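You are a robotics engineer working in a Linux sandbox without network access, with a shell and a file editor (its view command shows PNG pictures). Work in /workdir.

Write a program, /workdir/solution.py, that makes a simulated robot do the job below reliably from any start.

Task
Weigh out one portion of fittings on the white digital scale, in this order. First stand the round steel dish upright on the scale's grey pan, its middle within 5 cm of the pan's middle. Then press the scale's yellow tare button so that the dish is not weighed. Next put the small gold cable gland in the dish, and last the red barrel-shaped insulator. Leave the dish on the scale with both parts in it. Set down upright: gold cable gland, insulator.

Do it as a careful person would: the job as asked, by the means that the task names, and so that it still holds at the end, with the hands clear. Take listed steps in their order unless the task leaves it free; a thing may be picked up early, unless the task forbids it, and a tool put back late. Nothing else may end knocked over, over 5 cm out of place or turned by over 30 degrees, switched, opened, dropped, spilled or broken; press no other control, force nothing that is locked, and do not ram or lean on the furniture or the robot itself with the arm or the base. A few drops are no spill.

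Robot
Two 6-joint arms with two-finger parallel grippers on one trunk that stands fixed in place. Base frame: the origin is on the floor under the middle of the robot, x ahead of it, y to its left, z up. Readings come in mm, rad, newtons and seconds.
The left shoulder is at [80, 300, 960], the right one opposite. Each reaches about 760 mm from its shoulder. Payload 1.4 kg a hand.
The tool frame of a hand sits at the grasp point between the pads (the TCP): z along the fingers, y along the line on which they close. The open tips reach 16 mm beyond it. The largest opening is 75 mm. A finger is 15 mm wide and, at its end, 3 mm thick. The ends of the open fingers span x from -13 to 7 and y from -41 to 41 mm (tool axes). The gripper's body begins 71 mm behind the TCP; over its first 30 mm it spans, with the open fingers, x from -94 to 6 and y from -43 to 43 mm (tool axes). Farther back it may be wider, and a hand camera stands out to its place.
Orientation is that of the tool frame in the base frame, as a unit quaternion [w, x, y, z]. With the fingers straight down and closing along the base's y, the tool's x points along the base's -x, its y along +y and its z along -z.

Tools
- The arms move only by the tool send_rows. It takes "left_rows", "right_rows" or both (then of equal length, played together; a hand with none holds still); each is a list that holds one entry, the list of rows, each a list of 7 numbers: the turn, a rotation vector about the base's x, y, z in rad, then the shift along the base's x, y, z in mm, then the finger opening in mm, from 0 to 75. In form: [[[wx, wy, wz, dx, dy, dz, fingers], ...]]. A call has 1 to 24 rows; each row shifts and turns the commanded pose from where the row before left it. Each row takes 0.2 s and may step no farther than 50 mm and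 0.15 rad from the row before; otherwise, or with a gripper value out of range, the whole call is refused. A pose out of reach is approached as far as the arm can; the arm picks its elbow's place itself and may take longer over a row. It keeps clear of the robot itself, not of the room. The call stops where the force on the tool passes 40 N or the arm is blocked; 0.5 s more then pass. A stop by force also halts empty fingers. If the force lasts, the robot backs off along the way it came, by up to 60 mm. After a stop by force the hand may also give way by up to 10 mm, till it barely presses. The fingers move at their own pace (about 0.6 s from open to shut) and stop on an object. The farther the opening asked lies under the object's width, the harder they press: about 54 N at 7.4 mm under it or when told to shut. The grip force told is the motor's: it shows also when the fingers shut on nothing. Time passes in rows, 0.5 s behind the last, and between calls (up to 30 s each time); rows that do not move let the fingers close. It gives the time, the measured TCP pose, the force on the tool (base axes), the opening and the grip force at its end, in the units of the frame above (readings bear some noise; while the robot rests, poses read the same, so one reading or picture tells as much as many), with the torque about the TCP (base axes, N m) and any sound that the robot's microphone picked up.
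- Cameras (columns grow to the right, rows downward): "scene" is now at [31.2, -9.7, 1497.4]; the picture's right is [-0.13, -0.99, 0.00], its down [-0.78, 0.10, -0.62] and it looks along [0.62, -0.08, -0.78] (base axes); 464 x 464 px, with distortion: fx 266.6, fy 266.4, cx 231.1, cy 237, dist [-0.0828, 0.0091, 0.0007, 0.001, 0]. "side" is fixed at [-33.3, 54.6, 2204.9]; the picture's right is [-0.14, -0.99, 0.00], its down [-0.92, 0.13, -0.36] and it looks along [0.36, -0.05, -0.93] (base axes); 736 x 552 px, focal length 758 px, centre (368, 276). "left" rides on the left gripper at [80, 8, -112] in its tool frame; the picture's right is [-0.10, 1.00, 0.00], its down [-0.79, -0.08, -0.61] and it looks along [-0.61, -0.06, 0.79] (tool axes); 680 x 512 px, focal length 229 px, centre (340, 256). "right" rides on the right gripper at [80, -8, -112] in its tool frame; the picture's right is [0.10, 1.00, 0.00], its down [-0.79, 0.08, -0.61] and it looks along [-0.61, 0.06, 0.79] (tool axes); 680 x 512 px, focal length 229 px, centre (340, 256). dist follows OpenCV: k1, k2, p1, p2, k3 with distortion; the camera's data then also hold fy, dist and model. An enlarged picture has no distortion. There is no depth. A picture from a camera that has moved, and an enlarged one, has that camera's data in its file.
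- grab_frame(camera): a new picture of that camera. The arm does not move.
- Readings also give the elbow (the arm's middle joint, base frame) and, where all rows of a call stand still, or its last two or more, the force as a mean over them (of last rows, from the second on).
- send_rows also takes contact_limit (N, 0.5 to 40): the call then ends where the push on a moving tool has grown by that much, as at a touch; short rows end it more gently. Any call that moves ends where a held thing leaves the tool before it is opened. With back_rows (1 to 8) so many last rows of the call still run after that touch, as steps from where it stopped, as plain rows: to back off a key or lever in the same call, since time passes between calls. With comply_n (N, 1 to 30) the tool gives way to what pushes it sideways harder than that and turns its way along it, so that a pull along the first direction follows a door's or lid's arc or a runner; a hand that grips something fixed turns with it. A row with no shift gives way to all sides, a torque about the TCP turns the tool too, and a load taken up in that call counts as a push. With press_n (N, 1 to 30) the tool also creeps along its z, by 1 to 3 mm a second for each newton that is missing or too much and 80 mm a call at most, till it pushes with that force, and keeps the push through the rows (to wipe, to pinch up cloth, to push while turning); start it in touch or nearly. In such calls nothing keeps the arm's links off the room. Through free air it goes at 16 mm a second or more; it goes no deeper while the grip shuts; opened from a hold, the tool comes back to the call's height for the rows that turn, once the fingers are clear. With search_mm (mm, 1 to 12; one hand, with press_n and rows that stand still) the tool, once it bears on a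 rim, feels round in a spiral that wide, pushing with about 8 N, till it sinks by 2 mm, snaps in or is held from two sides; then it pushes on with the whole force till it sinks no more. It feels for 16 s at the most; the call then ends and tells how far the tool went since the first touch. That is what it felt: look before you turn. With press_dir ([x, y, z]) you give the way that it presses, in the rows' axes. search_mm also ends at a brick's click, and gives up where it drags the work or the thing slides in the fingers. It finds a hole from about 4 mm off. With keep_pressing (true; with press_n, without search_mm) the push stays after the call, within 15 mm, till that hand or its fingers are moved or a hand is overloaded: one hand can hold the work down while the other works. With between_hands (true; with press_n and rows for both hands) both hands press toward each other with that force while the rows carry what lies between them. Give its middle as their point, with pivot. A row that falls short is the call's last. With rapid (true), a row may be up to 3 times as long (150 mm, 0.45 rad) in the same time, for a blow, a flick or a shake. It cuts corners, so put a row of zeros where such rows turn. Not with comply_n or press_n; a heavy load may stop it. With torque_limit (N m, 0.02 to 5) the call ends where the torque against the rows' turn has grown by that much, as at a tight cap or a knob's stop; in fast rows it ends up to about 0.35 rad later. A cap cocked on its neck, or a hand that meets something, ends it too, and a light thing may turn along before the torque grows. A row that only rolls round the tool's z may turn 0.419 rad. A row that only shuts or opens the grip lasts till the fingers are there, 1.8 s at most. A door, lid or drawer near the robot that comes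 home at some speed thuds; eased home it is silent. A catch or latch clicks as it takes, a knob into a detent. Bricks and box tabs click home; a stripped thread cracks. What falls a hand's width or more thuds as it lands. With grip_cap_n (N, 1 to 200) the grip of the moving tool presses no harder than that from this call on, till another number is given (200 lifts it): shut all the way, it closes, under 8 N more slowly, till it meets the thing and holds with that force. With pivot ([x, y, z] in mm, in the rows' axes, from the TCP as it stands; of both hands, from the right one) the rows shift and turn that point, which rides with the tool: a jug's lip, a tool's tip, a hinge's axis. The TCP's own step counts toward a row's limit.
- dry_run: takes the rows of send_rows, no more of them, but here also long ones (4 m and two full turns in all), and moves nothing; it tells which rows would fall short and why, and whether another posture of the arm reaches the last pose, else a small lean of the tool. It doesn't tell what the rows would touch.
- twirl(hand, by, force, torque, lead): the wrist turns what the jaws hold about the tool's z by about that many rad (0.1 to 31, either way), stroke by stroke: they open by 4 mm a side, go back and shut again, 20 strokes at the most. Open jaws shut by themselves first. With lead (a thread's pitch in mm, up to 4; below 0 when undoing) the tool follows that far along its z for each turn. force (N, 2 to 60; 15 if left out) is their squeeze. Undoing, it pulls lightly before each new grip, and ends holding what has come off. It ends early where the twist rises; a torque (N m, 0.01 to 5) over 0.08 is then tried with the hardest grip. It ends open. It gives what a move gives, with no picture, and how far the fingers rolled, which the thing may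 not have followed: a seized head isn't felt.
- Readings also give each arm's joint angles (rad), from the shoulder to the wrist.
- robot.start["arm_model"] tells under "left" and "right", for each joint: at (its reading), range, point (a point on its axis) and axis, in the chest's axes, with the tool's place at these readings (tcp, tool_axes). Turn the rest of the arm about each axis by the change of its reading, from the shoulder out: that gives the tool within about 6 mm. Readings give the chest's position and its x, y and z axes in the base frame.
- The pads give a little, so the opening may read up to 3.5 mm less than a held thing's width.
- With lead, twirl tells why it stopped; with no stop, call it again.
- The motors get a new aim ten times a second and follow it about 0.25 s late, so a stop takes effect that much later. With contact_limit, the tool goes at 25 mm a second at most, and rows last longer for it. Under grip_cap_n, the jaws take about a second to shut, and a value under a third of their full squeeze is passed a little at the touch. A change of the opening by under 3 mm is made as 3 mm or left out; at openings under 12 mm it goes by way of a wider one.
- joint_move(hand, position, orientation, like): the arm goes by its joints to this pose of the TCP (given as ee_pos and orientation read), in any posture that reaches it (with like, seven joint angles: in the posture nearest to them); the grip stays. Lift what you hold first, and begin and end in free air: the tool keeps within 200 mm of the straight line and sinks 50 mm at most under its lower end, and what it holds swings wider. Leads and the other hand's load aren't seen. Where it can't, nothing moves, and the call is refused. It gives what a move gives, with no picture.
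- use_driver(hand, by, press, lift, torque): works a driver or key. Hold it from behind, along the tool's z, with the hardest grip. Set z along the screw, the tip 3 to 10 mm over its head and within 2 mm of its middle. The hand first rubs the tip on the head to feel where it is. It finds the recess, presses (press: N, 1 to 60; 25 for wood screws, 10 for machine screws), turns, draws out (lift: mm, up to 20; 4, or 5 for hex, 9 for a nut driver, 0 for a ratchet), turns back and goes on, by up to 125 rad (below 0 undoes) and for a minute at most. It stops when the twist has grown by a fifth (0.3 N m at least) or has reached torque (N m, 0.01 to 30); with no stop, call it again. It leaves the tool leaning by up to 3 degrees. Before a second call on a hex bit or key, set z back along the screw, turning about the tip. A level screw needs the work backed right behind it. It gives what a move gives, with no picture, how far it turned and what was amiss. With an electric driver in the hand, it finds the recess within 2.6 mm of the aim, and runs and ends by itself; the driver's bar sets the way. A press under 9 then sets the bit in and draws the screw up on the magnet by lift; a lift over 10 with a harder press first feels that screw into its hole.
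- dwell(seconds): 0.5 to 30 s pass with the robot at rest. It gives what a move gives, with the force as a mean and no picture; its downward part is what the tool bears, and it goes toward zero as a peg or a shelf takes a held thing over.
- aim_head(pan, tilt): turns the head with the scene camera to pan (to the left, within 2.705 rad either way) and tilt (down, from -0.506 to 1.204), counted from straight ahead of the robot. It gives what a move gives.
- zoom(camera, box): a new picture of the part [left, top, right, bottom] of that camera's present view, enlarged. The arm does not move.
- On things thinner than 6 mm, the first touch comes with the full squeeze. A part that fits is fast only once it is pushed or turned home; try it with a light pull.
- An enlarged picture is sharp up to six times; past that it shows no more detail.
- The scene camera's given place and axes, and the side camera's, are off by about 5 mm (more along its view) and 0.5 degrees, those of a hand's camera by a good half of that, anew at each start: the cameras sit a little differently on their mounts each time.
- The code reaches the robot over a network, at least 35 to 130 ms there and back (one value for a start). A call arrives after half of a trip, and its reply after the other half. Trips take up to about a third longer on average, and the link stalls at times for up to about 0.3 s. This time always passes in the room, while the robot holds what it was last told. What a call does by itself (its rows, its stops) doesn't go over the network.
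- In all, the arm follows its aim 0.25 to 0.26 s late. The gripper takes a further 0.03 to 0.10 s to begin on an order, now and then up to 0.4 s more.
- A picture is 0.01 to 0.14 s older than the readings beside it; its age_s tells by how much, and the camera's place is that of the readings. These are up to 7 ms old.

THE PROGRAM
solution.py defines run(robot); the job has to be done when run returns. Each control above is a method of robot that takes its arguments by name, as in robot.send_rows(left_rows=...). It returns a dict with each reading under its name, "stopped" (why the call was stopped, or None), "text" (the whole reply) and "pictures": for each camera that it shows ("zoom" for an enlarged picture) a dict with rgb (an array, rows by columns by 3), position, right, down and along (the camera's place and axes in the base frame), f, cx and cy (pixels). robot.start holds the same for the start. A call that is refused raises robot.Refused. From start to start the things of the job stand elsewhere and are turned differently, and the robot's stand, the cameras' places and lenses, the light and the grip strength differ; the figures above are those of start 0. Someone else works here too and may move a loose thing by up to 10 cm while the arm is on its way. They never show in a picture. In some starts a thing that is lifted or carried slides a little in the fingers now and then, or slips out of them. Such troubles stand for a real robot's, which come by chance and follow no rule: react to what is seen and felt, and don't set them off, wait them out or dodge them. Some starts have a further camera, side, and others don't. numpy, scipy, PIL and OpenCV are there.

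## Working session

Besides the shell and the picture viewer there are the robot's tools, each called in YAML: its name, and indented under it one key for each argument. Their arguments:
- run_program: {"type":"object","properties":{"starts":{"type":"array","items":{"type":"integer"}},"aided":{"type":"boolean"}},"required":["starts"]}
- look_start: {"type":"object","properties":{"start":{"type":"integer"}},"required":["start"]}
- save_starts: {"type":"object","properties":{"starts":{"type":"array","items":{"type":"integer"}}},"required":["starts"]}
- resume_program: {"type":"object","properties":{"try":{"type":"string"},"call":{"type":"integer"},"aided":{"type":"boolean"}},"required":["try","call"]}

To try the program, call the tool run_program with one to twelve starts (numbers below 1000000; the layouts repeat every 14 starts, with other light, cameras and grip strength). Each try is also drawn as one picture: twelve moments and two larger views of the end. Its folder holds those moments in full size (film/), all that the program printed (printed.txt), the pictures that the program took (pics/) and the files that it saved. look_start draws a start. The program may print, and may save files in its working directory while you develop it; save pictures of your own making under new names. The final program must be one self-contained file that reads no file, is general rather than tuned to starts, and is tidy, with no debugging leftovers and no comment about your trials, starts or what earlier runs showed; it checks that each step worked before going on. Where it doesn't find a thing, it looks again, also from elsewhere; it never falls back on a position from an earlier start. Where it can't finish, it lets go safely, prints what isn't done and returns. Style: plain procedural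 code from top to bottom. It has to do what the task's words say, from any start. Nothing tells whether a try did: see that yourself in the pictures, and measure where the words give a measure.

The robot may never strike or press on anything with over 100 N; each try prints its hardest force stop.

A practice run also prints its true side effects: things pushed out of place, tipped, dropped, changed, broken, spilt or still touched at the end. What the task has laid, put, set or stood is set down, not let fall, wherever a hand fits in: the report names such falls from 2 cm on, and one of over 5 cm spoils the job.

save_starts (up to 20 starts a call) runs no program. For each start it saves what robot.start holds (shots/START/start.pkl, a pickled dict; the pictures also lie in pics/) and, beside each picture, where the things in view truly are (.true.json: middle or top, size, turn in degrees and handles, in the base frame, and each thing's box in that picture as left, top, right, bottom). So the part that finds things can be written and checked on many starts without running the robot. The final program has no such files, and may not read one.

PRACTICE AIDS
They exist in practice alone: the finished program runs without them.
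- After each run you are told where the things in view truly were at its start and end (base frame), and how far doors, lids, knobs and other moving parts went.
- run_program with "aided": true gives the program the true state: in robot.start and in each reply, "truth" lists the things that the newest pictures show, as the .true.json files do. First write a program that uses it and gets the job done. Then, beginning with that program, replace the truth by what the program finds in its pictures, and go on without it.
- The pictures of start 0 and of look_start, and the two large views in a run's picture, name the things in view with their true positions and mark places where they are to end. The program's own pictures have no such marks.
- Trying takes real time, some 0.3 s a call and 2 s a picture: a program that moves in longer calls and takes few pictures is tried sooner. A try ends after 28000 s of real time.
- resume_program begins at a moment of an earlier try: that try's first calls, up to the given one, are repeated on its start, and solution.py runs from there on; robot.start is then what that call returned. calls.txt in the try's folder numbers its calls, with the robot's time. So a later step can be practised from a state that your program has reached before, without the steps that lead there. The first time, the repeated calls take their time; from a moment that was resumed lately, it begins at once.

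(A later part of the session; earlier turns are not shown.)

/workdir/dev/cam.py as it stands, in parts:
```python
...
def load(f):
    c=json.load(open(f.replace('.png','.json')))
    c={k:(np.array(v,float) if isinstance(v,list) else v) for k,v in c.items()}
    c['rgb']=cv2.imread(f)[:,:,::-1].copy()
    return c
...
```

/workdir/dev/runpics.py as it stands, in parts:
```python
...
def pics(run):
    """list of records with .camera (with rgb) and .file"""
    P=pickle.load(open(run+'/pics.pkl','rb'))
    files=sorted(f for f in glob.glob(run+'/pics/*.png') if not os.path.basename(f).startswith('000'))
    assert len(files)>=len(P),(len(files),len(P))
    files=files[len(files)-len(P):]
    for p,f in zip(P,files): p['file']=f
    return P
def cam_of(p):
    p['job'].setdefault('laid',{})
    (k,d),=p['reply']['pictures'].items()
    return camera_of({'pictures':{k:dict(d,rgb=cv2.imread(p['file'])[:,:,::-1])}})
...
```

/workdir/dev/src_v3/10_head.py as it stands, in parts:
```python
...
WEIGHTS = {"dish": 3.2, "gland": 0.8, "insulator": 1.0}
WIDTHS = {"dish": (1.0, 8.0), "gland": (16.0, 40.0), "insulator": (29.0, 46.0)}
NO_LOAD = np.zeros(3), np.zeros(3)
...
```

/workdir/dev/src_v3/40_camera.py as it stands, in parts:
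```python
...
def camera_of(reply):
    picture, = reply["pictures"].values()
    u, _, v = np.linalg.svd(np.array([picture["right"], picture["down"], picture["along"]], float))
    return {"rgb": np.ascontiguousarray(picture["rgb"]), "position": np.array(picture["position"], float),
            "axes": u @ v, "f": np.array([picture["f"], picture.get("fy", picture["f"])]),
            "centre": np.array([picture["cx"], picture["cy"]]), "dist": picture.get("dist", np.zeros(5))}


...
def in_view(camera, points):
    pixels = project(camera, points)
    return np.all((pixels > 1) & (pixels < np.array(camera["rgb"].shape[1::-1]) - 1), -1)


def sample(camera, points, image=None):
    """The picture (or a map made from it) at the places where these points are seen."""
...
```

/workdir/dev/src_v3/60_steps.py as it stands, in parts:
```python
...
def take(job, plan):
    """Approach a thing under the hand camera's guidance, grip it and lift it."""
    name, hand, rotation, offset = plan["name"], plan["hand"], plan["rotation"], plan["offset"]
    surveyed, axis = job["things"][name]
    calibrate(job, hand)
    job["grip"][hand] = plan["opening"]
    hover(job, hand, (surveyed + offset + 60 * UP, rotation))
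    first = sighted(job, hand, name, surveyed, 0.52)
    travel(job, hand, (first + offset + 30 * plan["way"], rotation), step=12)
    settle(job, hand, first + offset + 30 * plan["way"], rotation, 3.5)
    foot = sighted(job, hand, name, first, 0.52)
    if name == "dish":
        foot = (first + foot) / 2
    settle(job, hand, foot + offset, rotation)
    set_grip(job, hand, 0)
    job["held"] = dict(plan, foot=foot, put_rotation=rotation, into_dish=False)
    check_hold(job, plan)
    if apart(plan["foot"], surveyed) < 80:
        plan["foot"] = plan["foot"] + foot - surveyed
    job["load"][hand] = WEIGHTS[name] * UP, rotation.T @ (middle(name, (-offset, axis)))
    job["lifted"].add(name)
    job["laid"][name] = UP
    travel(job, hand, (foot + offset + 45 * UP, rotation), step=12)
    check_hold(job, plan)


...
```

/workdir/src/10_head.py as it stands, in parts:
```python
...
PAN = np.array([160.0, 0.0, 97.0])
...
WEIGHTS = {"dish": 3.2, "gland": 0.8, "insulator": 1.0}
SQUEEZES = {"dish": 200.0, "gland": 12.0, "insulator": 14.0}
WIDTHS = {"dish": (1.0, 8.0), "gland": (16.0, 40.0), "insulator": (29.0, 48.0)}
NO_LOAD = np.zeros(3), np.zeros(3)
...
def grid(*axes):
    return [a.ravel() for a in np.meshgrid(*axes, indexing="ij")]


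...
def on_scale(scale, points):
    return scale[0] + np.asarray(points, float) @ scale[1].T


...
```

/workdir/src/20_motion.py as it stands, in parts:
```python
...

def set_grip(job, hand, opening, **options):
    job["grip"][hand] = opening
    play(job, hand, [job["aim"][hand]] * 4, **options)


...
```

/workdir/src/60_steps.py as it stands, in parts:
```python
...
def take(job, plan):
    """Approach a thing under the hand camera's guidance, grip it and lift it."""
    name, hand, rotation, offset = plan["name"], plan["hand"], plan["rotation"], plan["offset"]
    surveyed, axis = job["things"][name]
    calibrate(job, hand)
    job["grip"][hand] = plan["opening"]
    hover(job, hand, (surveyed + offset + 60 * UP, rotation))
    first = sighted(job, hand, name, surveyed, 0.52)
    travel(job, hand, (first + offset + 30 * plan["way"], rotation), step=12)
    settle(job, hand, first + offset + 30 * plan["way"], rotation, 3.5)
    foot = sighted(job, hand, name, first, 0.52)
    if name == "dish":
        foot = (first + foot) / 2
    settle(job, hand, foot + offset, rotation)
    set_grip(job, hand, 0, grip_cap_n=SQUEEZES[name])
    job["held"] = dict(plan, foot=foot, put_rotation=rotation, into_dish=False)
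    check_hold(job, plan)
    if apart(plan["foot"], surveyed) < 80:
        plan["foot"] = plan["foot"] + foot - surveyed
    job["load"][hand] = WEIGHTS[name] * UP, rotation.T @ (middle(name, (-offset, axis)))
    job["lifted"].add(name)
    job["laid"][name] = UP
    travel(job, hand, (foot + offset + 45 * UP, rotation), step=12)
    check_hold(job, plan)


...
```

View /tmp/m.png

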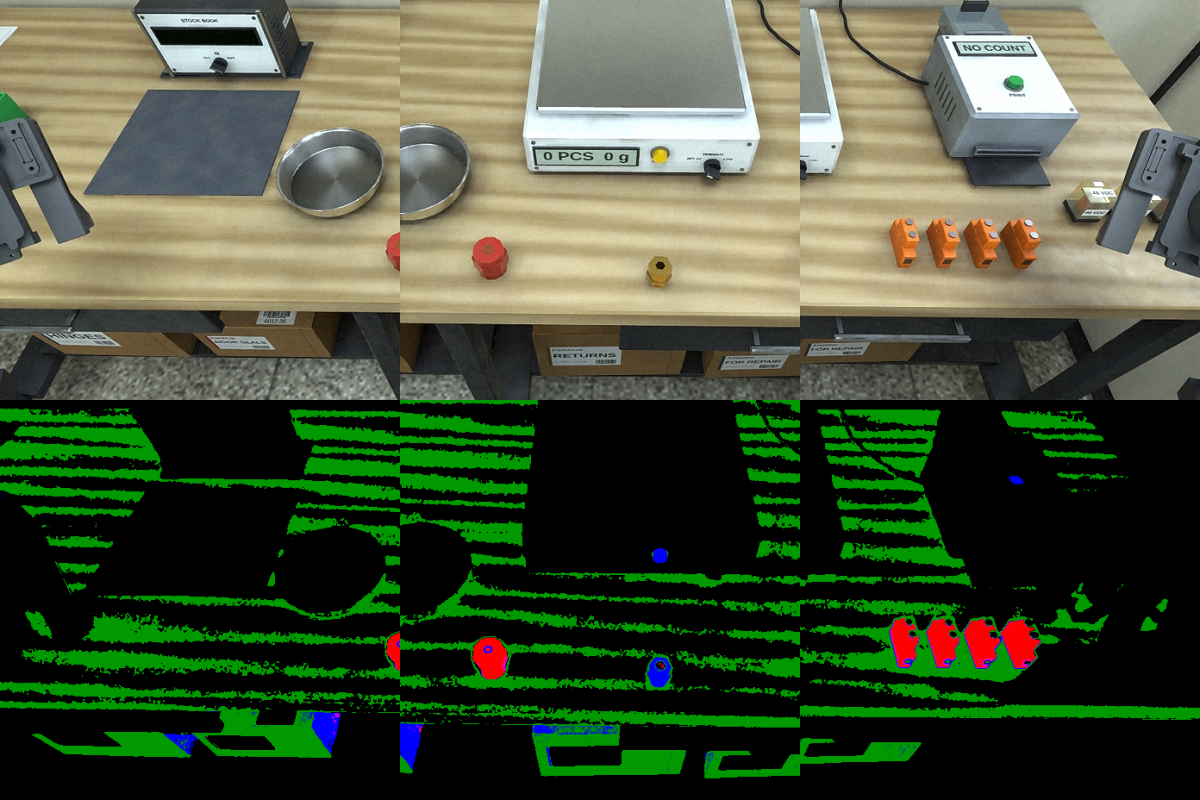

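```bash
cd /workdir && export OMP_NUM_THREADS=1 OPENBLAS_NUM_THREADS=1 && tail -42 runs/017_start38/log.txt | grep -v "^ *> " | cut -c1-200; python3 dev/final_view.py 'runs/013*' 'runs/017_start3[6-9]' 'runs/017_start4*' 'runs/014_start[025]'
```

```text
    #132 t199.0 r 1 true [ 632.7 -190.6 1000.5] lag [ -2.4   0.4 -11.6] [-0.2  1.9  0. ] F [9.6, 2.8, 1.9] gap 38.9 13.8   
    #133 t199.8 r 1 true [ 631.5 -191.   994. ] lag [ -2.5  -0.5 -12.8] [-0.2  2.   0. ] F [3.6, 0.3, 0.1] gap 38.9 13.5   
    #134 t202.4 r 10 true [ 633.4 -190.2  992.4] lag [ 9.2  1.4 17.6] [ 0.6 -3.7  0.1] F [3.6, 0.5, 3.4] gap 38.6 13.9   
    #135 t203.5 r 2 true [ 634.4 -189.9  992.9] lag [1.  0.3 0.5] [ 0.  -0.4 -0. ] F [1.0, 0.5, 0.7] gap 38.6 14.0   
    #136 t205.1 r 4 true [ 634.3 -189.7  993. ] lag [0.9 0.5 0.6] [ 0.  -0.4 -0. ] F [4.3, 0.8, 1.3] gap 52.7 0.0   
    #137 t207.0 r 6 true [ 630.9 -189.3 1030.6] lag [-0.6  0.8  4.5] [ 0.  -0.9  0.1] F [-13.1, -3.3, -6.3] gap 52.7 0.1   
  #138 t212.5 r 24 true [ 348.7 -406.1 1070.3] lag [54.5  6.4  0.4] [-0.6 -1.1  5.7] F [4.0, 0.5, 4.0] gap 52.7 0.1   
  #139 t214.6 r 7 true [ 296.4 -413.3 1072.7] lag [ 2.4 -0.2  2.7] [-0.4 -0.5  0.1] F [3.0, -2.1, 4.2] gap 52.7 0.1   
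  #140 pic {'camera': 'scene', 'box': [254, 150, 332, 227]}
  < find (0.63, ([ 651.8 -189.4  957. ], [0. 0. 1.]))
  #141 pic {'camera': 'scene', 'box': [260, 141, 337, 218]}
  < find (0.68, ([ 688.6 -262.5  969. ], [0.9 0.5 0. ]))
  #142 pic {'camera': 'scene', 'box': [271, 141, 349, 219]}
  < find (0.67, ([ 685.1 -260.7  969. ], [0.9 0.4 0. ]))
  #143 pic {'camera': 'scene', 'box': [257, 152, 334, 229]}
  < find (0.89, ([ 639.4 -188.4  971. ], [0. 0. 1.]))
< things dish: [ 651.8 -189.4  978. ] [0. 0. 1.] gland: [ 701.3 -254.   969. ] [0.9 0.4 0. ] insulator: [ 639.4 -188.4  991. ] [0. 0. 1.]
< steps_left (gland)
    #144 pic {'camera': 'scene', 'box': [143, 167, 318, 342]}
    #145 pic {'camera': 'scene', 'box': [282, 167, 457, 342]}
    #146 pic {'camera': 'scene', 'box': [5, 167, 180, 342]}
  < counter_stops <91 items>
  !  out_of_reach Stuck('no hand can bring the gland to its place')
!  move_part Stuck('no hand can bring the gland to its place')
real 348 s
```

View /tmp/m.png

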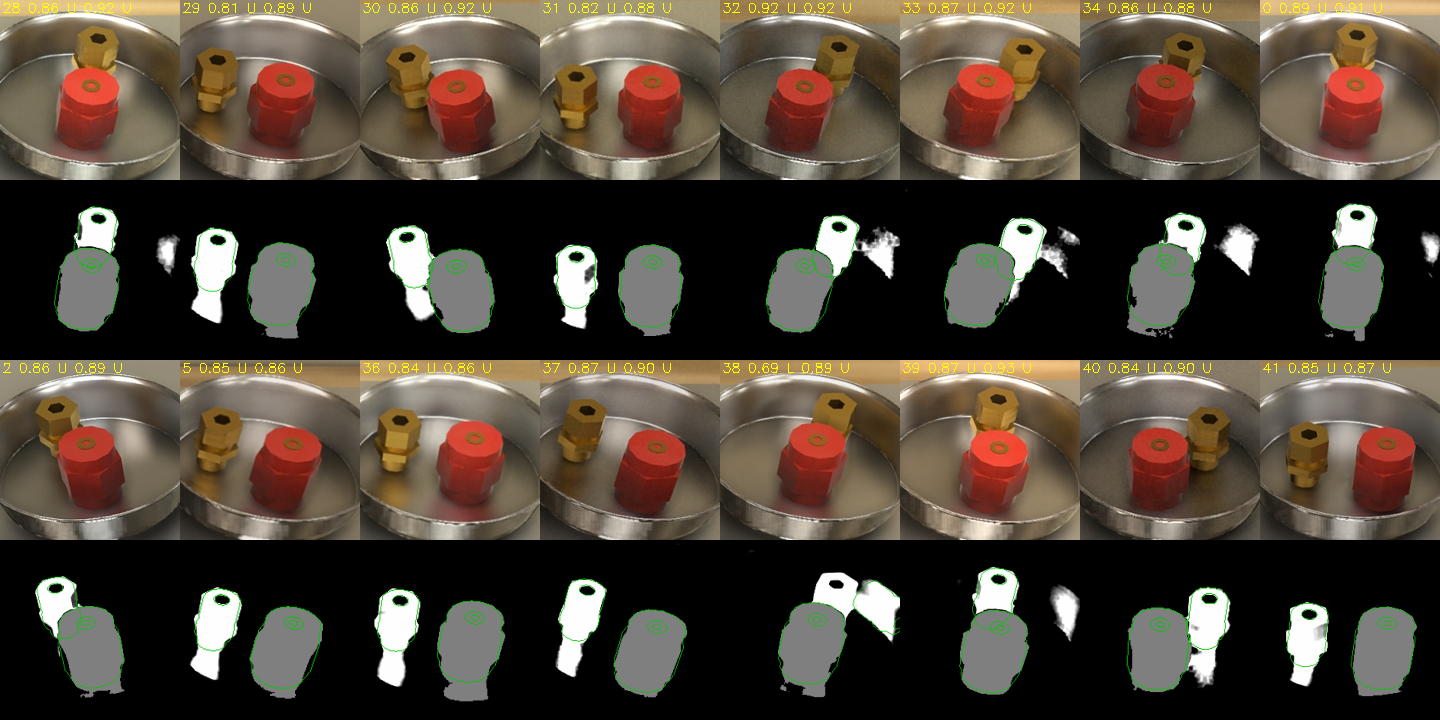

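```bash
cd /workdir && grep -v "^ *> \|learn_from\|< views\| pic \|< find " runs/017_start39/log.txt | grep -B12 -A3 "^ *! .*take\|^ *! .*set_down" | cut -c1-210 | head -70
```

```text
      < follow_part (0.82, [ 411.7 -253.1  859.6])
    < sighted [ 411.7 -253.1  859.6]
    #89 t122.0 r 3 true [ 413.  -253.1  886.1] lag [1.  2.1 6.4] [ 0.5 -0.   0.1] F [-0.5, 1.0, 2.6] gap 52.2 0.0   
    #90 t122.8 r 1 true [ 411.6 -253.   883.3] lag [0.9 2.1 5.1] [ 0.5 -0.1  0.1] F [0.0, 1.0, 1.7] gap 52.2 0.1   
    #91 t126.0 r 4 true [ 412.2 -253.3  883.5] lag [1.5 1.8 5.3] [ 0.5 -0.2  0.2] F [0.0, 0.3, 0.8] gap 25.5 13.0  {'grip_cap_n': 12.0} 
    #92 t128.2 r 8 true [ 412.4 -253.2  928.7] lag [-2.  -0.3 -4.6] [-0.4  1.4  0.2] F [0.0, -1.0, -3.8] gap 23.6 9.2   
      #93 t133.1 r 21 true [ 639.2 -219.4 1061.3] lag [-1.5  1.7  2.6] [-0.1  0.3 -0.3] F [-11.7, -1.1, -5.5] gap 23.6 9.3   
      < fit_rim (0.63, [ 651.9 -196.8  953. ])
    < sighted [ 651.9 -196.8  953. ]
    #96 t136.6 r 7 true [ 673.4 -215.8 1025.9] lag [-4.2  1.2  3.5] [-0.2  0.8 -0.3] F [-7.3, -1.6, -3.0] gap 23.6 9.7   
    #97 t137.8 r 3 true [ 682.9 -215.5 1015.9] lag [ 3.5  2.9 16.2] [ 0.4 -1.6 -0.4] F [6.6, 1.3, 5.7] gap 23.6 9.0   
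    #98 t138.8 r 2 true [ 682.8 -215.7 1014.9] lag [11.1  4.4 28.1] [ 0.9 -4.7  0. ] F [-0.4, 0.5, 2.1] gap 23.6 9.2   
  !  set_down Trouble('the right hand is held up')
!  move_part Trouble('the right hand is held up')
    #99 t143.5 r 20 true [ 415.4 -252.8 1055.7] lag [ 1.7  0.3 -0.2] [0.1 0.6 0.2] F [1.3, -0.2, -0.5] gap 23.6 9.1   
  #100 t147.9 r 19 true [ 413.8 -251.5  914.6] lag [-0.7  1.2  4.4] [0.2 0.3 0.1] F [0.9, 0.7, 1.9] gap 23.6 8.8   
  #101 t149.1 r 3 true [ 420.7 -253.9  907.8] lag [ 8.   0.5 17.6] [ 0.5 -2.8 -0.6] F [-0.6, 1.0, 4.0] gap 23.6 9.4   
  #102 t150.1 r 2 true [ 422.9 -252.9  906.1] lag [18.9  0.7 29.2] [ 0.9 -6.1 -1.2] F [1.9, -0.2, 5.3] gap 23.6 9.2   
!  set_down Trouble('the right hand is held up')
    #103 t153.6 r 14 true [ 412.  -254.3 1053.8] lag [-1.7 -1.2 -2. ] [-0.1  1.2  0.1] F [1.3, 1.7, 1.0] gap 23.6 8.4   
  #104 t158.0 r 19 true [ 413.  -253.1  915.4] lag [-1.6 -0.4  5.2] [0.1 0.3 0.1] F [-1.0, -0.2, 0.5] gap 23.6 9.2   
  #105 t159.2 r 3 true [ 419.9 -254.   904.2] lag [ 6.3 -1.2 14.8] [ 0.1 -1.9 -0.6] F [-0.4, -0.2, 4.5] gap 23.6 9.8   
  #106 t160.3 r 2 true [ 420.1 -253.   903.6] lag [14.4 -1.1 23.9] [ 0.1 -4.4 -1.1] F [-0.3, -1.1, 6.2] gap 23.6 9.4   
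!  set_down Trouble('the right hand is held up')
    #107 t163.7 r 14 true [ 412.6 -253.6 1052.9] lag [-1.1 -0.5 -2.9] [-0.2  0.9  0.2] F [-0.8, -1.2, -3.0] gap 23.6 9.5   
  #108 t168.1 r 19 true [ 412.3 -253.8  914. ] lag [-2.2 -1.1  3.8] [-0.2  0.8  0.1] F [-1.9, -0.6, 1.0] gap 23.6 9.8   
  #109 t169.1 r 2 true [ 417.6 -252.3  904.2] lag [ 3.5 -0.3 13.3] [ 0.3 -1.5 -0.2] F [0.3, 1.0, 4.0] gap 23.6 9.1   
```

```bash
cd /workdir && for r in 017_start40 017_start41; do echo "== $r"; grep -B7 "#.*left the tool" runs/$r/log.txt | grep "#\|> take\|sighted" | cut -c1-200; done; for r in runs/017*; do echo $r; grep -A1 "grip_cap_n': 1" $r/log.txt | grep -o "#[0-9]* t[0-9.]*\|gap [0-9.]* [0-9.]*" | tr '\n' ' '; echo; done; echo; echo "full squeeze, gap at grip and after lift:"; python3 - <<'E'
import glob,pickle
for f in sorted(glob.glob('runs/01[0-4]*/moves.pkl')):
    M=pickle.load(open(f,'rb'))
    for a,b,c in zip(M,M[1:],M[2:]):
        h=b['hand']; n=b['now']
        if any(s.startswith('take') for s in b['stack']) and n[h+'_gripper_force']>25 and 10<n[h+'_finger_gap']<31 and a['now'][h+'_gripper_force']<5:
            print('%.1f>%.1f'%(n[h+'_finger_gap'],c['now'][h+'_finger_gap']),end=' ')
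E
```

```text
== 017_start40
    < sighted [451.3  27.6 859.7]
    #131 t194.4 r 3 true [450.7  28.7 885.2] lag [ 1.7 -0.3  5.8] [ 0.6 -0.4 -0.2] F [1.5, 0.2, 2.6] gap 65.7 0.0   
    #132 t197.6 r 4 true [450.7  28.4 884.5] lag [ 1.7 -0.6  5.2] [ 0.5 -0.3 -0. ] F [-1.1, -1.0, 1.3] gap 38.4 13.2  {'grip_cap_n': 14.0} 
    #133 t199.7 r 8 true [451.3  26.9 921.9] lag [ -3.4  -3.6 -14.7] [-1.2  1.5  0.1] F [-0.6, 0.3, -3.8] gap 38.4 13.2   
      #134 t203.4 r 23 true [ 524.9  -11.6 1035.3] lag [-76.5  67.2 -24.8] [ 0.4  0.4 16.8] F [-4.2, -2.8, -2.4] gap 16.6 0.1 stopped in row 12 (right hand): the held thing left the tool; the commande
== 017_start41
    < sighted [514.7  12.  860.4]
    #124 t190.2 r 3 true [514.9  13.2 886.3] lag [1.3 2.1 6.6] [ 0.4 -0.6 -0.2] F [-0.2, 0.2, 2.6] gap 65.7 0.2   
    #125 t191.0 r 1 true [515.   12.9 885.8] lag [1.7 3.  7. ] [ 0.6 -0.6 -0.2] F [0.6, -0.1, 2.6] gap 65.7 0.0   
    #126 t194.1 r 4 true [514.5  13.1 885.1] lag [1.2 3.2 6.3] [ 0.4 -0.6  0.1] F [-1.6, -1.5, 1.8] gap 40.9 12.9  {'grip_cap_n': 14.0} 
    #127 t196.3 r 8 true [515.3  13.3 921.9] lag [ -3.   -1.3 -17. ] [-1.2  1.8  0.3] F [3.1, 1.9, -1.8] gap 40.9 12.3   
      #128 t200.0 r 24 true [ 538.2    1.7 1043.4] lag [-113.   140.   -25.6] [-1.6  3.1  5.3] F [-4.6, -2.7, -2.2] gap 14.9 0.0 stopped in row 9 (right hand): the held thing left the tool; the comman
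runs/017_start35

runs/017_start36
#90 t131.7 gap 23.8 11.9 #91 t133.8 gap 23.8 12.1 #123 t186.9 gap 36.5 16.2 #124 t189.0 gap 36.5 16.2 
runs/017_start37
#88 t121.9 gap 27.0 11.1 #89 t124.0 gap 27.0 11.5 #122 t176.2 gap 41.3 10.4 #123 t178.4 gap 41.3 10.6 
runs/017_start38
#93 t130.0 gap 27.0 11.8 #94 t132.0 gap 27.0 12.6 #119 t179.6 gap 38.9 14.1 #120 t181.8 gap 38.9 14.3 
runs/017_start39
#91 t126.0 gap 25.5 13.0 #92 t128.2 gap 23.6 9.2 #128 t200.3 gap 24.0 11.6 #129 t202.6 gap 24.0 11.8 #157 t251.0 gap 36.0 13.8 #158 t253.2 gap 36.0 14.4 
runs/017_start40
#100 t144.9 gap 26.5 8.7 #101 t146.9 gap 26.5 8.1 #132 t197.6 gap 38.4 13.2 #133 t199.7 gap 38.4 13.2 #150 t232.5 gap 36.1 14.6 #151 t234.6 gap 36.1 14.1 
runs/017_start41
#94 t137.0 gap 27.1 9.6 #95 t139.2 gap 27.1 9.3 #126 t194.1 gap 40.9 12.9 #127 t196.3 gap 40.9 12.3 #143 t230.7 gap 40.7 15.6 #144 t232.9 gap 40.7 16.1 

full squeeze, gap at grip and after lift:
23.4>23.4 23.4>23.4 23.5>23.5 26.3>23.5 23.5>23.5 26.9>26.9 26.3>26.3 23.2>23.2 26.6>26.6 23.4>23.4 23.5>23.5 23.5>23.5 26.0>26.0 23.5>23.5 26.9>26.9 23.4>23.4 23.6>23.6 23.4>23.4 27.0>26.6 24.9>24.9 23.2>23.2 25.8>25.8 26.7>26.7 26.3>26.3 26.6>26.6 23.3>23.3 23.7>23.7 23.3>0.0 26.4>0.0 23.4>23.4 23.5>23.5 23.8>0.0 23.4>23.4 23.3>23.3 23.2>23.2 26.6>26.6 26.3>26.3 25.9>25.9 23.4>23.4 23.5>23.5 26.7>0.0 23.7>23.7 
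```

```bash
cd /workdir && python3 - <<'E'
def sub(f,a,b):
    s=open(f).read(); assert s.count(a)==1,(f,a,s.count(a)); open(f,'w').write(s.replace(a,b))
sub('src/10_head.py','''SQUEEZES = {"dish": 200.0, "gland": 12.0, "insulator": 14.0}
''','')
sub('src/10_head.py','''"insulator": (29.0, 48.0)}''','''"insulator": (29.0, 46.0)}''')
sub('src/60_steps.py','''set_grip(job, hand, 0, grip_cap_n=SQUEEZES[name])''','''set_grip(job, hand, 0)''')
sub('src/20_motion.py','''def set_grip(job, hand, opening, **options):''','''def set_grip(job, hand, opening):''')
sub('src/20_motion.py','''[job["aim"][hand]] * 4, **options)''','''[job["aim"][hand]] * 4)''')
E
bash dev/build.sh; df -h /workdir | tail -1; ls shots | tr '\n' ' '; ls shots/0 shots/0/pics
```

```text
/dev/vda        252G  3.1G   79G   4% /
0 1 10 11 12 13 14 15 16 17 18 19 2 3 4 5 6 7 8 9 shots/0:
pics
start.pkl

shots/0/pics:
000_left.json
000_left.png
000_left.true.json
000_right.json
000_right.png
000_right.true.json
000_scene.json
000_scene.png
000_scene.true.json
000_side.json
000_side.png
000_side.true.json
```

save_starts:
  starts: [1000,1001,1002,1003,1004,1005,1006,1007,1008,1009,1010,1011,1012,1013,1014,1015,1016,1017,1018,1019]

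```text
shots/1000: start.pkl, pics/000_scene.true.json, pics/000_right.true.json, pics/000_left.true.json, pics/000_side.true.json
shots/1001: start.pkl, pics/000_scene.true.json, pics/000_right.true.json, pics/000_left.true.json, pics/000_side.true.json
shots/1002: start.pkl, pics/000_scene.true.json, pics/000_right.true.json, pics/000_left.true.json, pics/000_side.true.json
shots/1003: start.pkl, pics/000_scene.true.json, pics/000_right.true.json, pics/000_left.true.json, pics/000_side.true.json
shots/1004: start.pkl, pics/000_scene.true.json, pics/000_right.true.json, pics/000_left.true.json, pics/000_side.true.json
shots/1005: start.pkl, pics/000_scene.true.json, pics/000_right.true.json, pics/000_left.true.json, pics/000_side.true.json
shots/1006: start.pkl, pics/000_scene.true.json, pics/000_right.true.json, pics/000_left.true.json, pics/000_side.true.json
shots/1007: start.pkl, pics/000_scene.true.json, pics/000_right.true.json, pics/000_left.true.json, pics/000_side.true.json
shots/1008: start.pkl, pics/000_scene.true.json, pics/000_right.true.json, pics/000_left.true.json, pics/000_side.true.json
shots/1009: start.pkl, pics/000_scene.true.json, pics/000_right.true.json, pics/000_left.true.json, pics/000_side.true.json
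shots/1010: start.pkl, pics/000_scene.true.json, pics/000_right.true.json, pics/000_left.true.json, pics/000_side.true.json
shots/1011: start.pkl, pics/000_scene.true.json, pics/000_right.true.json, pics/000_left.true.json, pics/000_side.true.json
shots/1012: start.pkl, pics/000_scene.true.json, pics/000_right.true.json, pics/000_left.true.json, pics/000_side.true.json
shots/1013: start.pkl, pics/000_scene.true.json, pics/000_right.true.json, pics/000_left.true.json, pics/000_side.true.json
shots/1014: start.pkl, pics/000_scene.true.json, pics/000_right.true.json, pics/000_left.true.json, pics/000_side.true.json
shots/1015: start.pkl, pics/000_scene.true.json, pics/000_right.true.json, pics/000_left.true.json, pics/000_side.true.json
shots/1016: start.pkl, pics/000_scene.true.json, pics/000_right.true.json, pics/000_left.true.json, pics/000_side.true.json
shots/1017: start.pkl, pics/000_scene.true.json, pics/000_right.true.json, pics/000_left.true.json, pics/000_side.true.json
shots/1018: start.pkl, pics/000_scene.true.json, pics/000_right.true.json, pics/000_left.true.json, pics/000_side.true.json
shots/1019: start.pkl, pics/000_scene.true.json, pics/000_right.true.json, pics/000_left.true.json, pics/000_side.true.json
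```

save_starts:
  starts: [1020,1021,1022,1023,1024,1025,1026,1027,1028,1029,1030,1031,1032,1033,1034,1035,1036,1037,1038,1039]

```text
shots/1020: start.pkl, pics/000_scene.true.json, pics/000_right.true.json, pics/000_left.true.json, pics/000_side.true.json
shots/1021: start.pkl, pics/000_scene.true.json, pics/000_right.true.json, pics/000_left.true.json, pics/000_side.true.json
shots/1022: start.pkl, pics/000_scene.true.json, pics/000_right.true.json, pics/000_left.true.json, pics/000_side.true.json
shots/1023: start.pkl, pics/000_scene.true.json, pics/000_right.true.json, pics/000_left.true.json, pics/000_side.true.json
shots/1024: start.pkl, pics/000_scene.true.json, pics/000_right.true.json, pics/000_left.true.json, pics/000_side.true.json
shots/1025: start.pkl, pics/000_scene.true.json, pics/000_right.true.json, pics/000_left.true.json, pics/000_side.true.json
shots/1026: start.pkl, pics/000_scene.true.json, pics/000_right.true.json, pics/000_left.true.json, pics/000_side.true.json
shots/1027: start.pkl, pics/000_scene.true.json, pics/000_right.true.json, pics/000_left.true.json, pics/000_side.true.json
shots/1028: start.pkl, pics/000_scene.true.json, pics/000_right.true.json, pics/000_left.true.json, pics/000_side.true.json
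shots/1029: start.pkl, pics/000_scene.true.json, pics/000_right.true.json, pics/000_left.true.json, pics/000_side.true.json
shots/1030: start.pkl, pics/000_scene.true.json, pics/000_right.true.json, pics/000_left.true.json, pics/000_side.true.json
shots/1031: start.pkl, pics/000_scene.true.json, pics/000_right.true.json, pics/000_left.true.json, pics/000_side.true.json
shots/1032: start.pkl, pics/000_scene.true.json, pics/000_right.true.json, pics/000_left.true.json, pics/000_side.true.json
shots/1033: start.pkl, pics/000_scene.true.json, pics/000_right.true.json, pics/000_left.true.json, pics/000_side.true.json
shots/1034: start.pkl, pics/000_scene.true.json, pics/000_right.true.json, pics/000_left.true.json, pics/000_side.true.json
shots/1035: start.pkl, pics/000_scene.true.json, pics/000_right.true.json, pics/000_left.true.json, pics/000_side.true.json
shots/1036: start.pkl, pics/000_scene.true.json, pics/000_right.true.json, pics/000_left.true.json, pics/000_side.true.json
shots/1037: start.pkl, pics/000_scene.true.json, pics/000_right.true.json, pics/000_left.true.json, pics/000_side.true.json
shots/1038: start.pkl, pics/000_scene.true.json, pics/000_right.true.json, pics/000_left.true.json, pics/000_side.true.json
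shots/1039: start.pkl, pics/000_scene.true.json, pics/000_right.true.json, pics/000_left.true.json, pics/000_side.true.json
```

save_starts:
  starts: [1040,1041,1042,1043,1044,1045,1046,1047,1048,1049,1050,1051,1052,1053,1054,1055,1056,1057,1058,1059]

```text
shots/1040: start.pkl, pics/000_scene.true.json, pics/000_right.true.json, pics/000_left.true.json, pics/000_side.true.json
shots/1041: start.pkl, pics/000_scene.true.json, pics/000_right.true.json, pics/000_left.true.json, pics/000_side.true.json
shots/1042: start.pkl, pics/000_scene.true.json, pics/000_right.true.json, pics/000_left.true.json, pics/000_side.true.json
shots/1043: start.pkl, pics/000_scene.true.json, pics/000_right.true.json, pics/000_left.true.json, pics/000_side.true.json
shots/1044: start.pkl, pics/000_scene.true.json, pics/000_right.true.json, pics/000_left.true.json, pics/000_side.true.json
shots/1045: start.pkl, pics/000_scene.true.json, pics/000_right.true.json, pics/000_left.true.json, pics/000_side.true.json
shots/1046: start.pkl, pics/000_scene.true.json, pics/000_right.true.json, pics/000_left.true.json, pics/000_side.true.json
shots/1047: start.pkl, pics/000_scene.true.json, pics/000_right.true.json, pics/000_left.true.json, pics/000_side.true.json
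shots/1048: start.pkl, pics/000_scene.true.json, pics/000_right.true.json, pics/000_left.true.json, pics/000_side.true.json
shots/1049: start.pkl, pics/000_scene.true.json, pics/000_right.true.json, pics/000_left.true.json, pics/000_side.true.json
shots/1050: start.pkl, pics/000_scene.true.json, pics/000_right.true.json, pics/000_left.true.json, pics/000_side.true.json
shots/1051: start.pkl, pics/000_scene.true.json, pics/000_right.true.json, pics/000_left.true.json, pics/000_side.true.json
shots/1052: start.pkl, pics/000_scene.true.json, pics/000_right.true.json, pics/000_left.true.json, pics/000_side.true.json
shots/1053: start.pkl, pics/000_scene.true.json, pics/000_right.true.json, pics/000_left.true.json, pics/000_side.true.json
shots/1054: start.pkl, pics/000_scene.true.json, pics/000_right.true.json, pics/000_left.true.json, pics/000_side.true.json
shots/1055: start.pkl, pics/000_scene.true.json, pics/000_right.true.json, pics/000_left.true.json, pics/000_side.true.json
shots/1056: start.pkl, pics/000_scene.true.json, pics/000_right.true.json, pics/000_left.true.json, pics/000_side.true.json
shots/1057: start.pkl, pics/000_scene.true.json, pics/000_right.true.json, pics/000_left.true.json, pics/000_side.true.json
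shots/1058: start.pkl, pics/000_scene.true.json, pics/000_right.true.json, pics/000_left.true.json, pics/000_side.true.json
shots/1059: start.pkl, pics/000_scene.true.json, pics/000_right.true.json, pics/000_left.true.json, pics/000_side.true.json
```

save_starts:
  starts: [1060,1061,1062,1063,1064,1065,1066,1067,1068,1069,1070,1071,1072,1073,1074,1075,1076,1077,35,38]

```text
shots/1060: start.pkl, pics/000_scene.true.json, pics/000_right.true.json, pics/000_left.true.json, pics/000_side.true.json
shots/1061: start.pkl, pics/000_scene.true.json, pics/000_right.true.json, pics/000_left.true.json, pics/000_side.true.json
shots/1062: start.pkl, pics/000_scene.true.json, pics/000_right.true.json, pics/000_left.true.json, pics/000_side.true.json
shots/1063: start.pkl, pics/000_scene.true.json, pics/000_right.true.json, pics/000_left.true.json, pics/000_side.true.json
shots/1064: start.pkl, pics/000_scene.true.json, pics/000_right.true.json, pics/000_left.true.json, pics/000_side.true.json
shots/1065: start.pkl, pics/000_scene.true.json, pics/000_right.true.json, pics/000_left.true.json, pics/000_side.true.json
shots/1066: start.pkl, pics/000_scene.true.json, pics/000_right.true.json, pics/000_left.true.json, pics/000_side.true.json
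shots/1067: start.pkl, pics/000_scene.true.json, pics/000_right.true.json, pics/000_left.true.json, pics/000_side.true.json
shots/1068: start.pkl, pics/000_scene.true.json, pics/000_right.true.json, pics/000_left.true.json, pics/000_side.true.json
shots/1069: start.pkl, pics/000_scene.true.json, pics/000_right.true.json, pics/000_left.true.json, pics/000_side.true.json
shots/1070: start.pkl, pics/000_scene.true.json, pics/000_right.true.json, pics/000_left.true.json, pics/000_side.true.json
shots/1071: start.pkl, pics/000_scene.true.json, pics/000_right.true.json, pics/000_left.true.json, pics/000_side.true.json
shots/1072: start.pkl, pics/000_scene.true.json, pics/000_right.true.json, pics/000_left.true.json, pics/000_side.true.json
shots/1073: start.pkl, pics/000_scene.true.json, pics/000_right.true.json, pics/000_left.true.json, pics/000_side.true.json
shots/1074: start.pkl, pics/000_scene.true.json, pics/000_right.true.json, pics/000_left.true.json, pics/000_side.true.json
shots/1075: start.pkl, pics/000_scene.true.json, pics/000_right.true.json, pics/000_left.true.json, pics/000_side.true.json
shots/1076: start.pkl, pics/000_scene.true.json, pics/000_right.true.json, pics/000_left.true.json, pics/000_side.true.json
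shots/1077: start.pkl, pics/000_scene.true.json, pics/000_right.true.json, pics/000_left.true.json, pics/000_side.true.json
shots/35: start.pkl, pics/000_scene.true.json, pics/000_right.true.json, pics/000_left.true.json, pics/000_side.true.json
shots/38: start.pkl, pics/000_scene.true.json, pics/000_right.true.json, pics/000_left.true.json, pics/000_side.true.json
```

```bash
cd /workdir && export OMP_NUM_THREADS=1 OPENBLAS_NUM_THREADS=1 && python3 -c "
import json;d=json.load(open('shots/1000/pics/000_scene.true.json'));print(type(d), (d if isinstance(d,list) else list(d.items()))[:2])" | cut -c1-600
cat > dev/casts.py <<'E'
exec(open('/workdir/dev/runpics.py').read().split("if __name__")[0])
def load(n):
    s=pickle.load(open(f'/workdir/shots/{n}/start.pkl','rb')); T={}
    for f in glob.glob(f'/workdir/shots/{n}/pics/*.true.json'):
        d=json.load(open(f)); d=d if isinstance(d,list) else d.get('things',d)
        for t in d: T[t['name']]=t
    return s,T
def cam(s,k): return camera_of({'pictures':{k:s['pictures'][k]}})
ALL=sorted(int(n) for n in os.listdir('/workdir/shots'))
if __name__=='__main__':
    out={}
    for n in ALL:
        s,T=load(n); S=np.array(T['counting scale pan']['top'])-PAN; c=cam(s,'scene')
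        y,x=grid(np.arange(-140,141,4.),np.arange(8,30,4.)); w=sample(c,S+np.c_[x,y,0*x+82]); w=w[w.sum(1)>=np.percentile(w.sum(1),60)]; white=np.median(w,0)
        y,x=grid(np.arange(-100,101,8.),np.arange(70,250,8.)); p=sample(c,S+np.c_[x,y,0*x+97]); pan=np.median(p,0)
        front=T['store counter second drawer']['centre'][0]-218 if 'store counter second drawer' in T else 370
        y,x=grid(np.arange(-300,301,4.),np.arange(front+15,front+90,3.)); v=sample(c,np.c_[x,y,0*x+860]); v=v[(v[:,0]>1.12*v[:,2])&(v[:,0]>70)]
        st=1-v[:,2]/(v[:,0]+5); hu=v[:,1]/(v[:,0]+5)
        out[n]=np.r_[white,pan,np.median(v,0),np.percentile(st,[10,50,90]),np.median(hu)]
    pickle.dump(out,open('/workdir/dev/casts.pkl','wb'))
    np.set_printoptions(precision=2)
    order=sorted(out,key=lambda n:out[n][10])
    for n in order[:10]+order[45:50]+order[-10:]:
        o=out[n]; print(n,'white',o[:3].round(),'pan',o[3:6].round(),'wood',o[6:9].round(),'strength',o[9:12],'hue %.2f'%o[12], 'white b/r %.2f pan b/r %.2f'%(o[2]/o[0],o[5]/o[3]))
    A=np.array(list(out.values())); print('wood red pct',np.percentile(A[:,6],[0,5,50,95,100]),'white',np.percentile(A[:,0],[0,5,50,95,100]),'hue',np.percentile(A[:,12],[0,5,50,95,100]))
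E
python3 dev/casts.py
```

```text
<class 'dict'> [('time_s', 0.0), ('things', [{'name': 'steel parts dish', 'centre': [637.0, 77.0, 881.0], 'size': [150.0, 146.0, 42.0], 'yaw': 179.0, 'tilt': 0, 'foot_top_z': [860.0, 902.0], 'box': [126, 183, 174, 222]}, {'name': 'counting scale pan', 'top': [622.0, -200.0, 957.0], 'size': [250.0, 230.0], 'yaw': -90.0}, {'name': 'counting scale tare button', 'centre': [456.0, -225.0, 914.0], 'handles': [[451.0, -225.0, 914.0]], 'moves': 'slides', 'axis': [1.0, 0.0, 0.0], 'now': -0.0, 'shut_open': [0.0, 4.0], 'box': [257, 219, 264, 224]}, {'name': 'gold cable gland', 'centre': [350.0, -119.0, 8
35 white [243. 255. 255.] pan [138. 144. 134.] wood [199. 186. 145.] strength [0.24 0.28 0.35] hue 0.92 white b/r 1.05 pan b/r 0.97
1001 white [209. 221. 224.] pan [106. 106.  95.] wood [154. 138. 101.] strength [0.32 0.36 0.42] hue 0.87 white b/r 1.07 pan b/r 0.89
1063 white [217. 223. 221.] pan [112. 109.  95.] wood [170. 148. 105.] strength [0.35 0.39 0.44] hue 0.85 white b/r 1.02 pan b/r 0.84
19 white [243. 249. 242.] pan [138. 135. 117.] wood [209. 182. 129.] strength [0.36 0.39 0.43] hue 0.86 white b/r 1.00 pan b/r 0.85
1038 white [253. 252. 248.] pan [136. 129. 110.] wood [196. 166. 120.] strength [0.35 0.39 0.45] hue 0.83 white b/r 0.98 pan b/r 0.81
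16 white [249. 252. 252.] pan [122. 116. 101.] wood [186. 158. 114.] strength [0.35 0.39 0.45] hue 0.83 white b/r 1.01 pan b/r 0.83
1071 white [223. 226. 225.] pan [125. 118. 103.] wood [176. 150. 109.] strength [0.36 0.39 0.45] hue 0.83 white b/r 1.01 pan b/r 0.83
1075 white [242. 241. 237.] pan [136. 127. 109.] wood [203. 170. 123.] strength [0.35 0.4  0.46] hue 0.83 white b/r 0.98 pan b/r 0.81
1028 white [248. 246. 243.] pan [146. 136. 117.] wood [215. 180. 132.] strength [0.36 0.4  0.45] hue 0.82 white b/r 0.98 pan b/r 0.80
1011 white [254. 253. 254.] pan [119. 111.  99.] wood [193. 161. 117.] strength [0.35 0.4  0.45] hue 0.82 white b/r 1.00 pan b/r 0.84
1016 white [234. 235. 222.] pan [109. 103.  83.] wood [180. 151. 101.] strength [0.41 0.44 0.49] hue 0.82 white b/r 0.95 pan b/r 0.77
1064 white [233. 232. 217.] pan [112. 104.  85.] wood [178. 149. 100.] strength [0.41 0.45 0.5 ] hue 0.82 white b/r 0.93 pan b/r 0.76
1046 white [241. 250. 237.] pan [128. 122.  99.] wood [183. 156. 101.] strength [0.41 0.45 0.5 ] hue 0.84 white b/r 0.98 pan b/r 0.77
1019 white [215. 212. 203.] pan [105.  98.  82.] wood [163. 134.  90.] strength [0.41 0.45 0.5 ] hue 0.80 white b/r 0.94 pan b/r 0.78
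12 white [244. 239. 230.] pan [121. 109.  90.] wood [192. 156. 106.] strength [0.41 0.45 0.51] hue 0.80 white b/r 0.94 pan b/r 0.74
1055 white [232. 223. 204.] pan [123. 111.  89.] wood [183. 146.  94.] strength [0.45 0.49 0.53] hue 0.78 white b/r 0.88 pan b/r 0.72
1042 white [243. 234. 220.] pan [126. 110.  89.] wood [184. 144.  94.] strength [0.45 0.49 0.53] hue 0.77 white b/r 0.90 pan b/r 0.71
1052 white [242. 239. 219.] pan [115. 105.  83.] wood [178. 144.  91.] strength [0.45 0.49 0.55] hue 0.79 white b/r 0.90 pan b/r 0.73
1018 white [242. 228. 213.] pan [117. 103.  83.] wood [175. 137.  89.] strength [0.46 0.5  0.54] hue 0.76 white b/r 0.88 pan b/r 0.71
1051 white [215. 204. 184.] pan [116. 103.  81.] wood [163. 128.  82.] strength [0.46 0.5  0.55] hue 0.77 white b/r 0.85 pan b/r 0.70
1004 white [211. 194. 177.] pan [116. 100.  80.] wood [177. 136.  89.] strength [0.46 0.5  0.55] hue 0.75 white b/r 0.84 pan b/r 0.69
15 white [255. 253. 235.] pan [133. 115.  90.] wood [197. 152.  96.] strength [0.47 0.51 0.56] hue 0.76 white b/r 0.92 pan b/r 0.68
1039 white [250. 238. 212.] pan [118. 105.  81.] wood [194. 153.  96.] strength [0.48 0.51 0.56] hue 0.77 white b/r 0.85 pan b/r 0.69
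1065 white [255. 233. 220.] pan [140. 116.  91.] wood [208. 155. 100.] strength [0.47 0.52 0.56] hue 0.74 white b/r 0.86 pan b/r 0.65
1070 white [234. 213. 194.] pan [117.  98.  78.] wood [169. 127.  80.] strength [0.5  0.53 0.57] hue 0.73 white b/r 0.83 pan b/r 0.67
wood red pct [127.41 157.45 188.03 219.85 241.05] white [157.95 214.65 241.76 255.   255.  ] hue [0.73 0.76 0.8  0.84 0.92]
```

```bash
cd /workdir && export OMP_NUM_THREADS=1 OPENBLAS_NUM_THREADS=1 && cat > dev/woodstats.py <<'E'
exec(open('/workdir/dev/runpics.py').read().split("if __name__")[0])
np.set_printoptions(precision=2)
x,y=grid(np.arange(-90,-29,3.),np.arange(-150,151,5.)); R={'scene':[],'hand':[]}
for run in sorted(glob.glob('runs/0*')):
    if run<'runs/007' or not os.path.exists(run+'/pics.pkl'): continue
    P=pics(run); J=P[-1]['job']; pts=on_scale(J['scale'],np.c_[x,y,0*x]); o=[]
    for k in ('scene','left','right'):
        Q=[p for p in P if p['args']['camera']==k and any(('find_scale' if k=='scene' else 'calibrate') in s for s in p['stack'])]
        if not Q: continue
        Q=Q[-1:] if k=='scene' else Q[:3]; m=[]
        for p in Q:
            c=cam_of(p); v=sample(c,pts[in_view(c,pts)]); m.append(np.r_[np.median(v/v[:,:1],0)[1:],np.median(v[:,0]),in_view(c,pts).mean()])
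        R['scene' if k=='scene' else 'hand'].append(np.r_[np.mean(m,0),np.ptp(m,axis=0)[:2]])
for k in R: print(k,len(R[k])); print(np.percentile(R[k],[0,10,50,90,100],axis=0))
E
python3 dev/woodstats.py
```

```text
scene 56
[[  0.79   0.53 155.67   1.     0.     0.  ]
 [  0.79   0.53 174.13   1.     0.     0.  ]
 [  0.81   0.55 184.88   1.     0.     0.  ]
 [  0.85   0.62 218.99   1.     0.     0.  ]
 [  0.94   0.72 224.4    1.     0.     0.  ]]
hand 76
[[  0.76   0.47 131.95   0.91   0.     0.  ]
 [  0.78   0.5  146.7    0.92   0.     0.01]
 [  0.82   0.55 169.09   0.94   0.01   0.02]
 [  0.88   0.61 195.15   0.95   0.03   0.08]
 [  0.89   0.66 247.03   0.96   0.06   0.12]]
```

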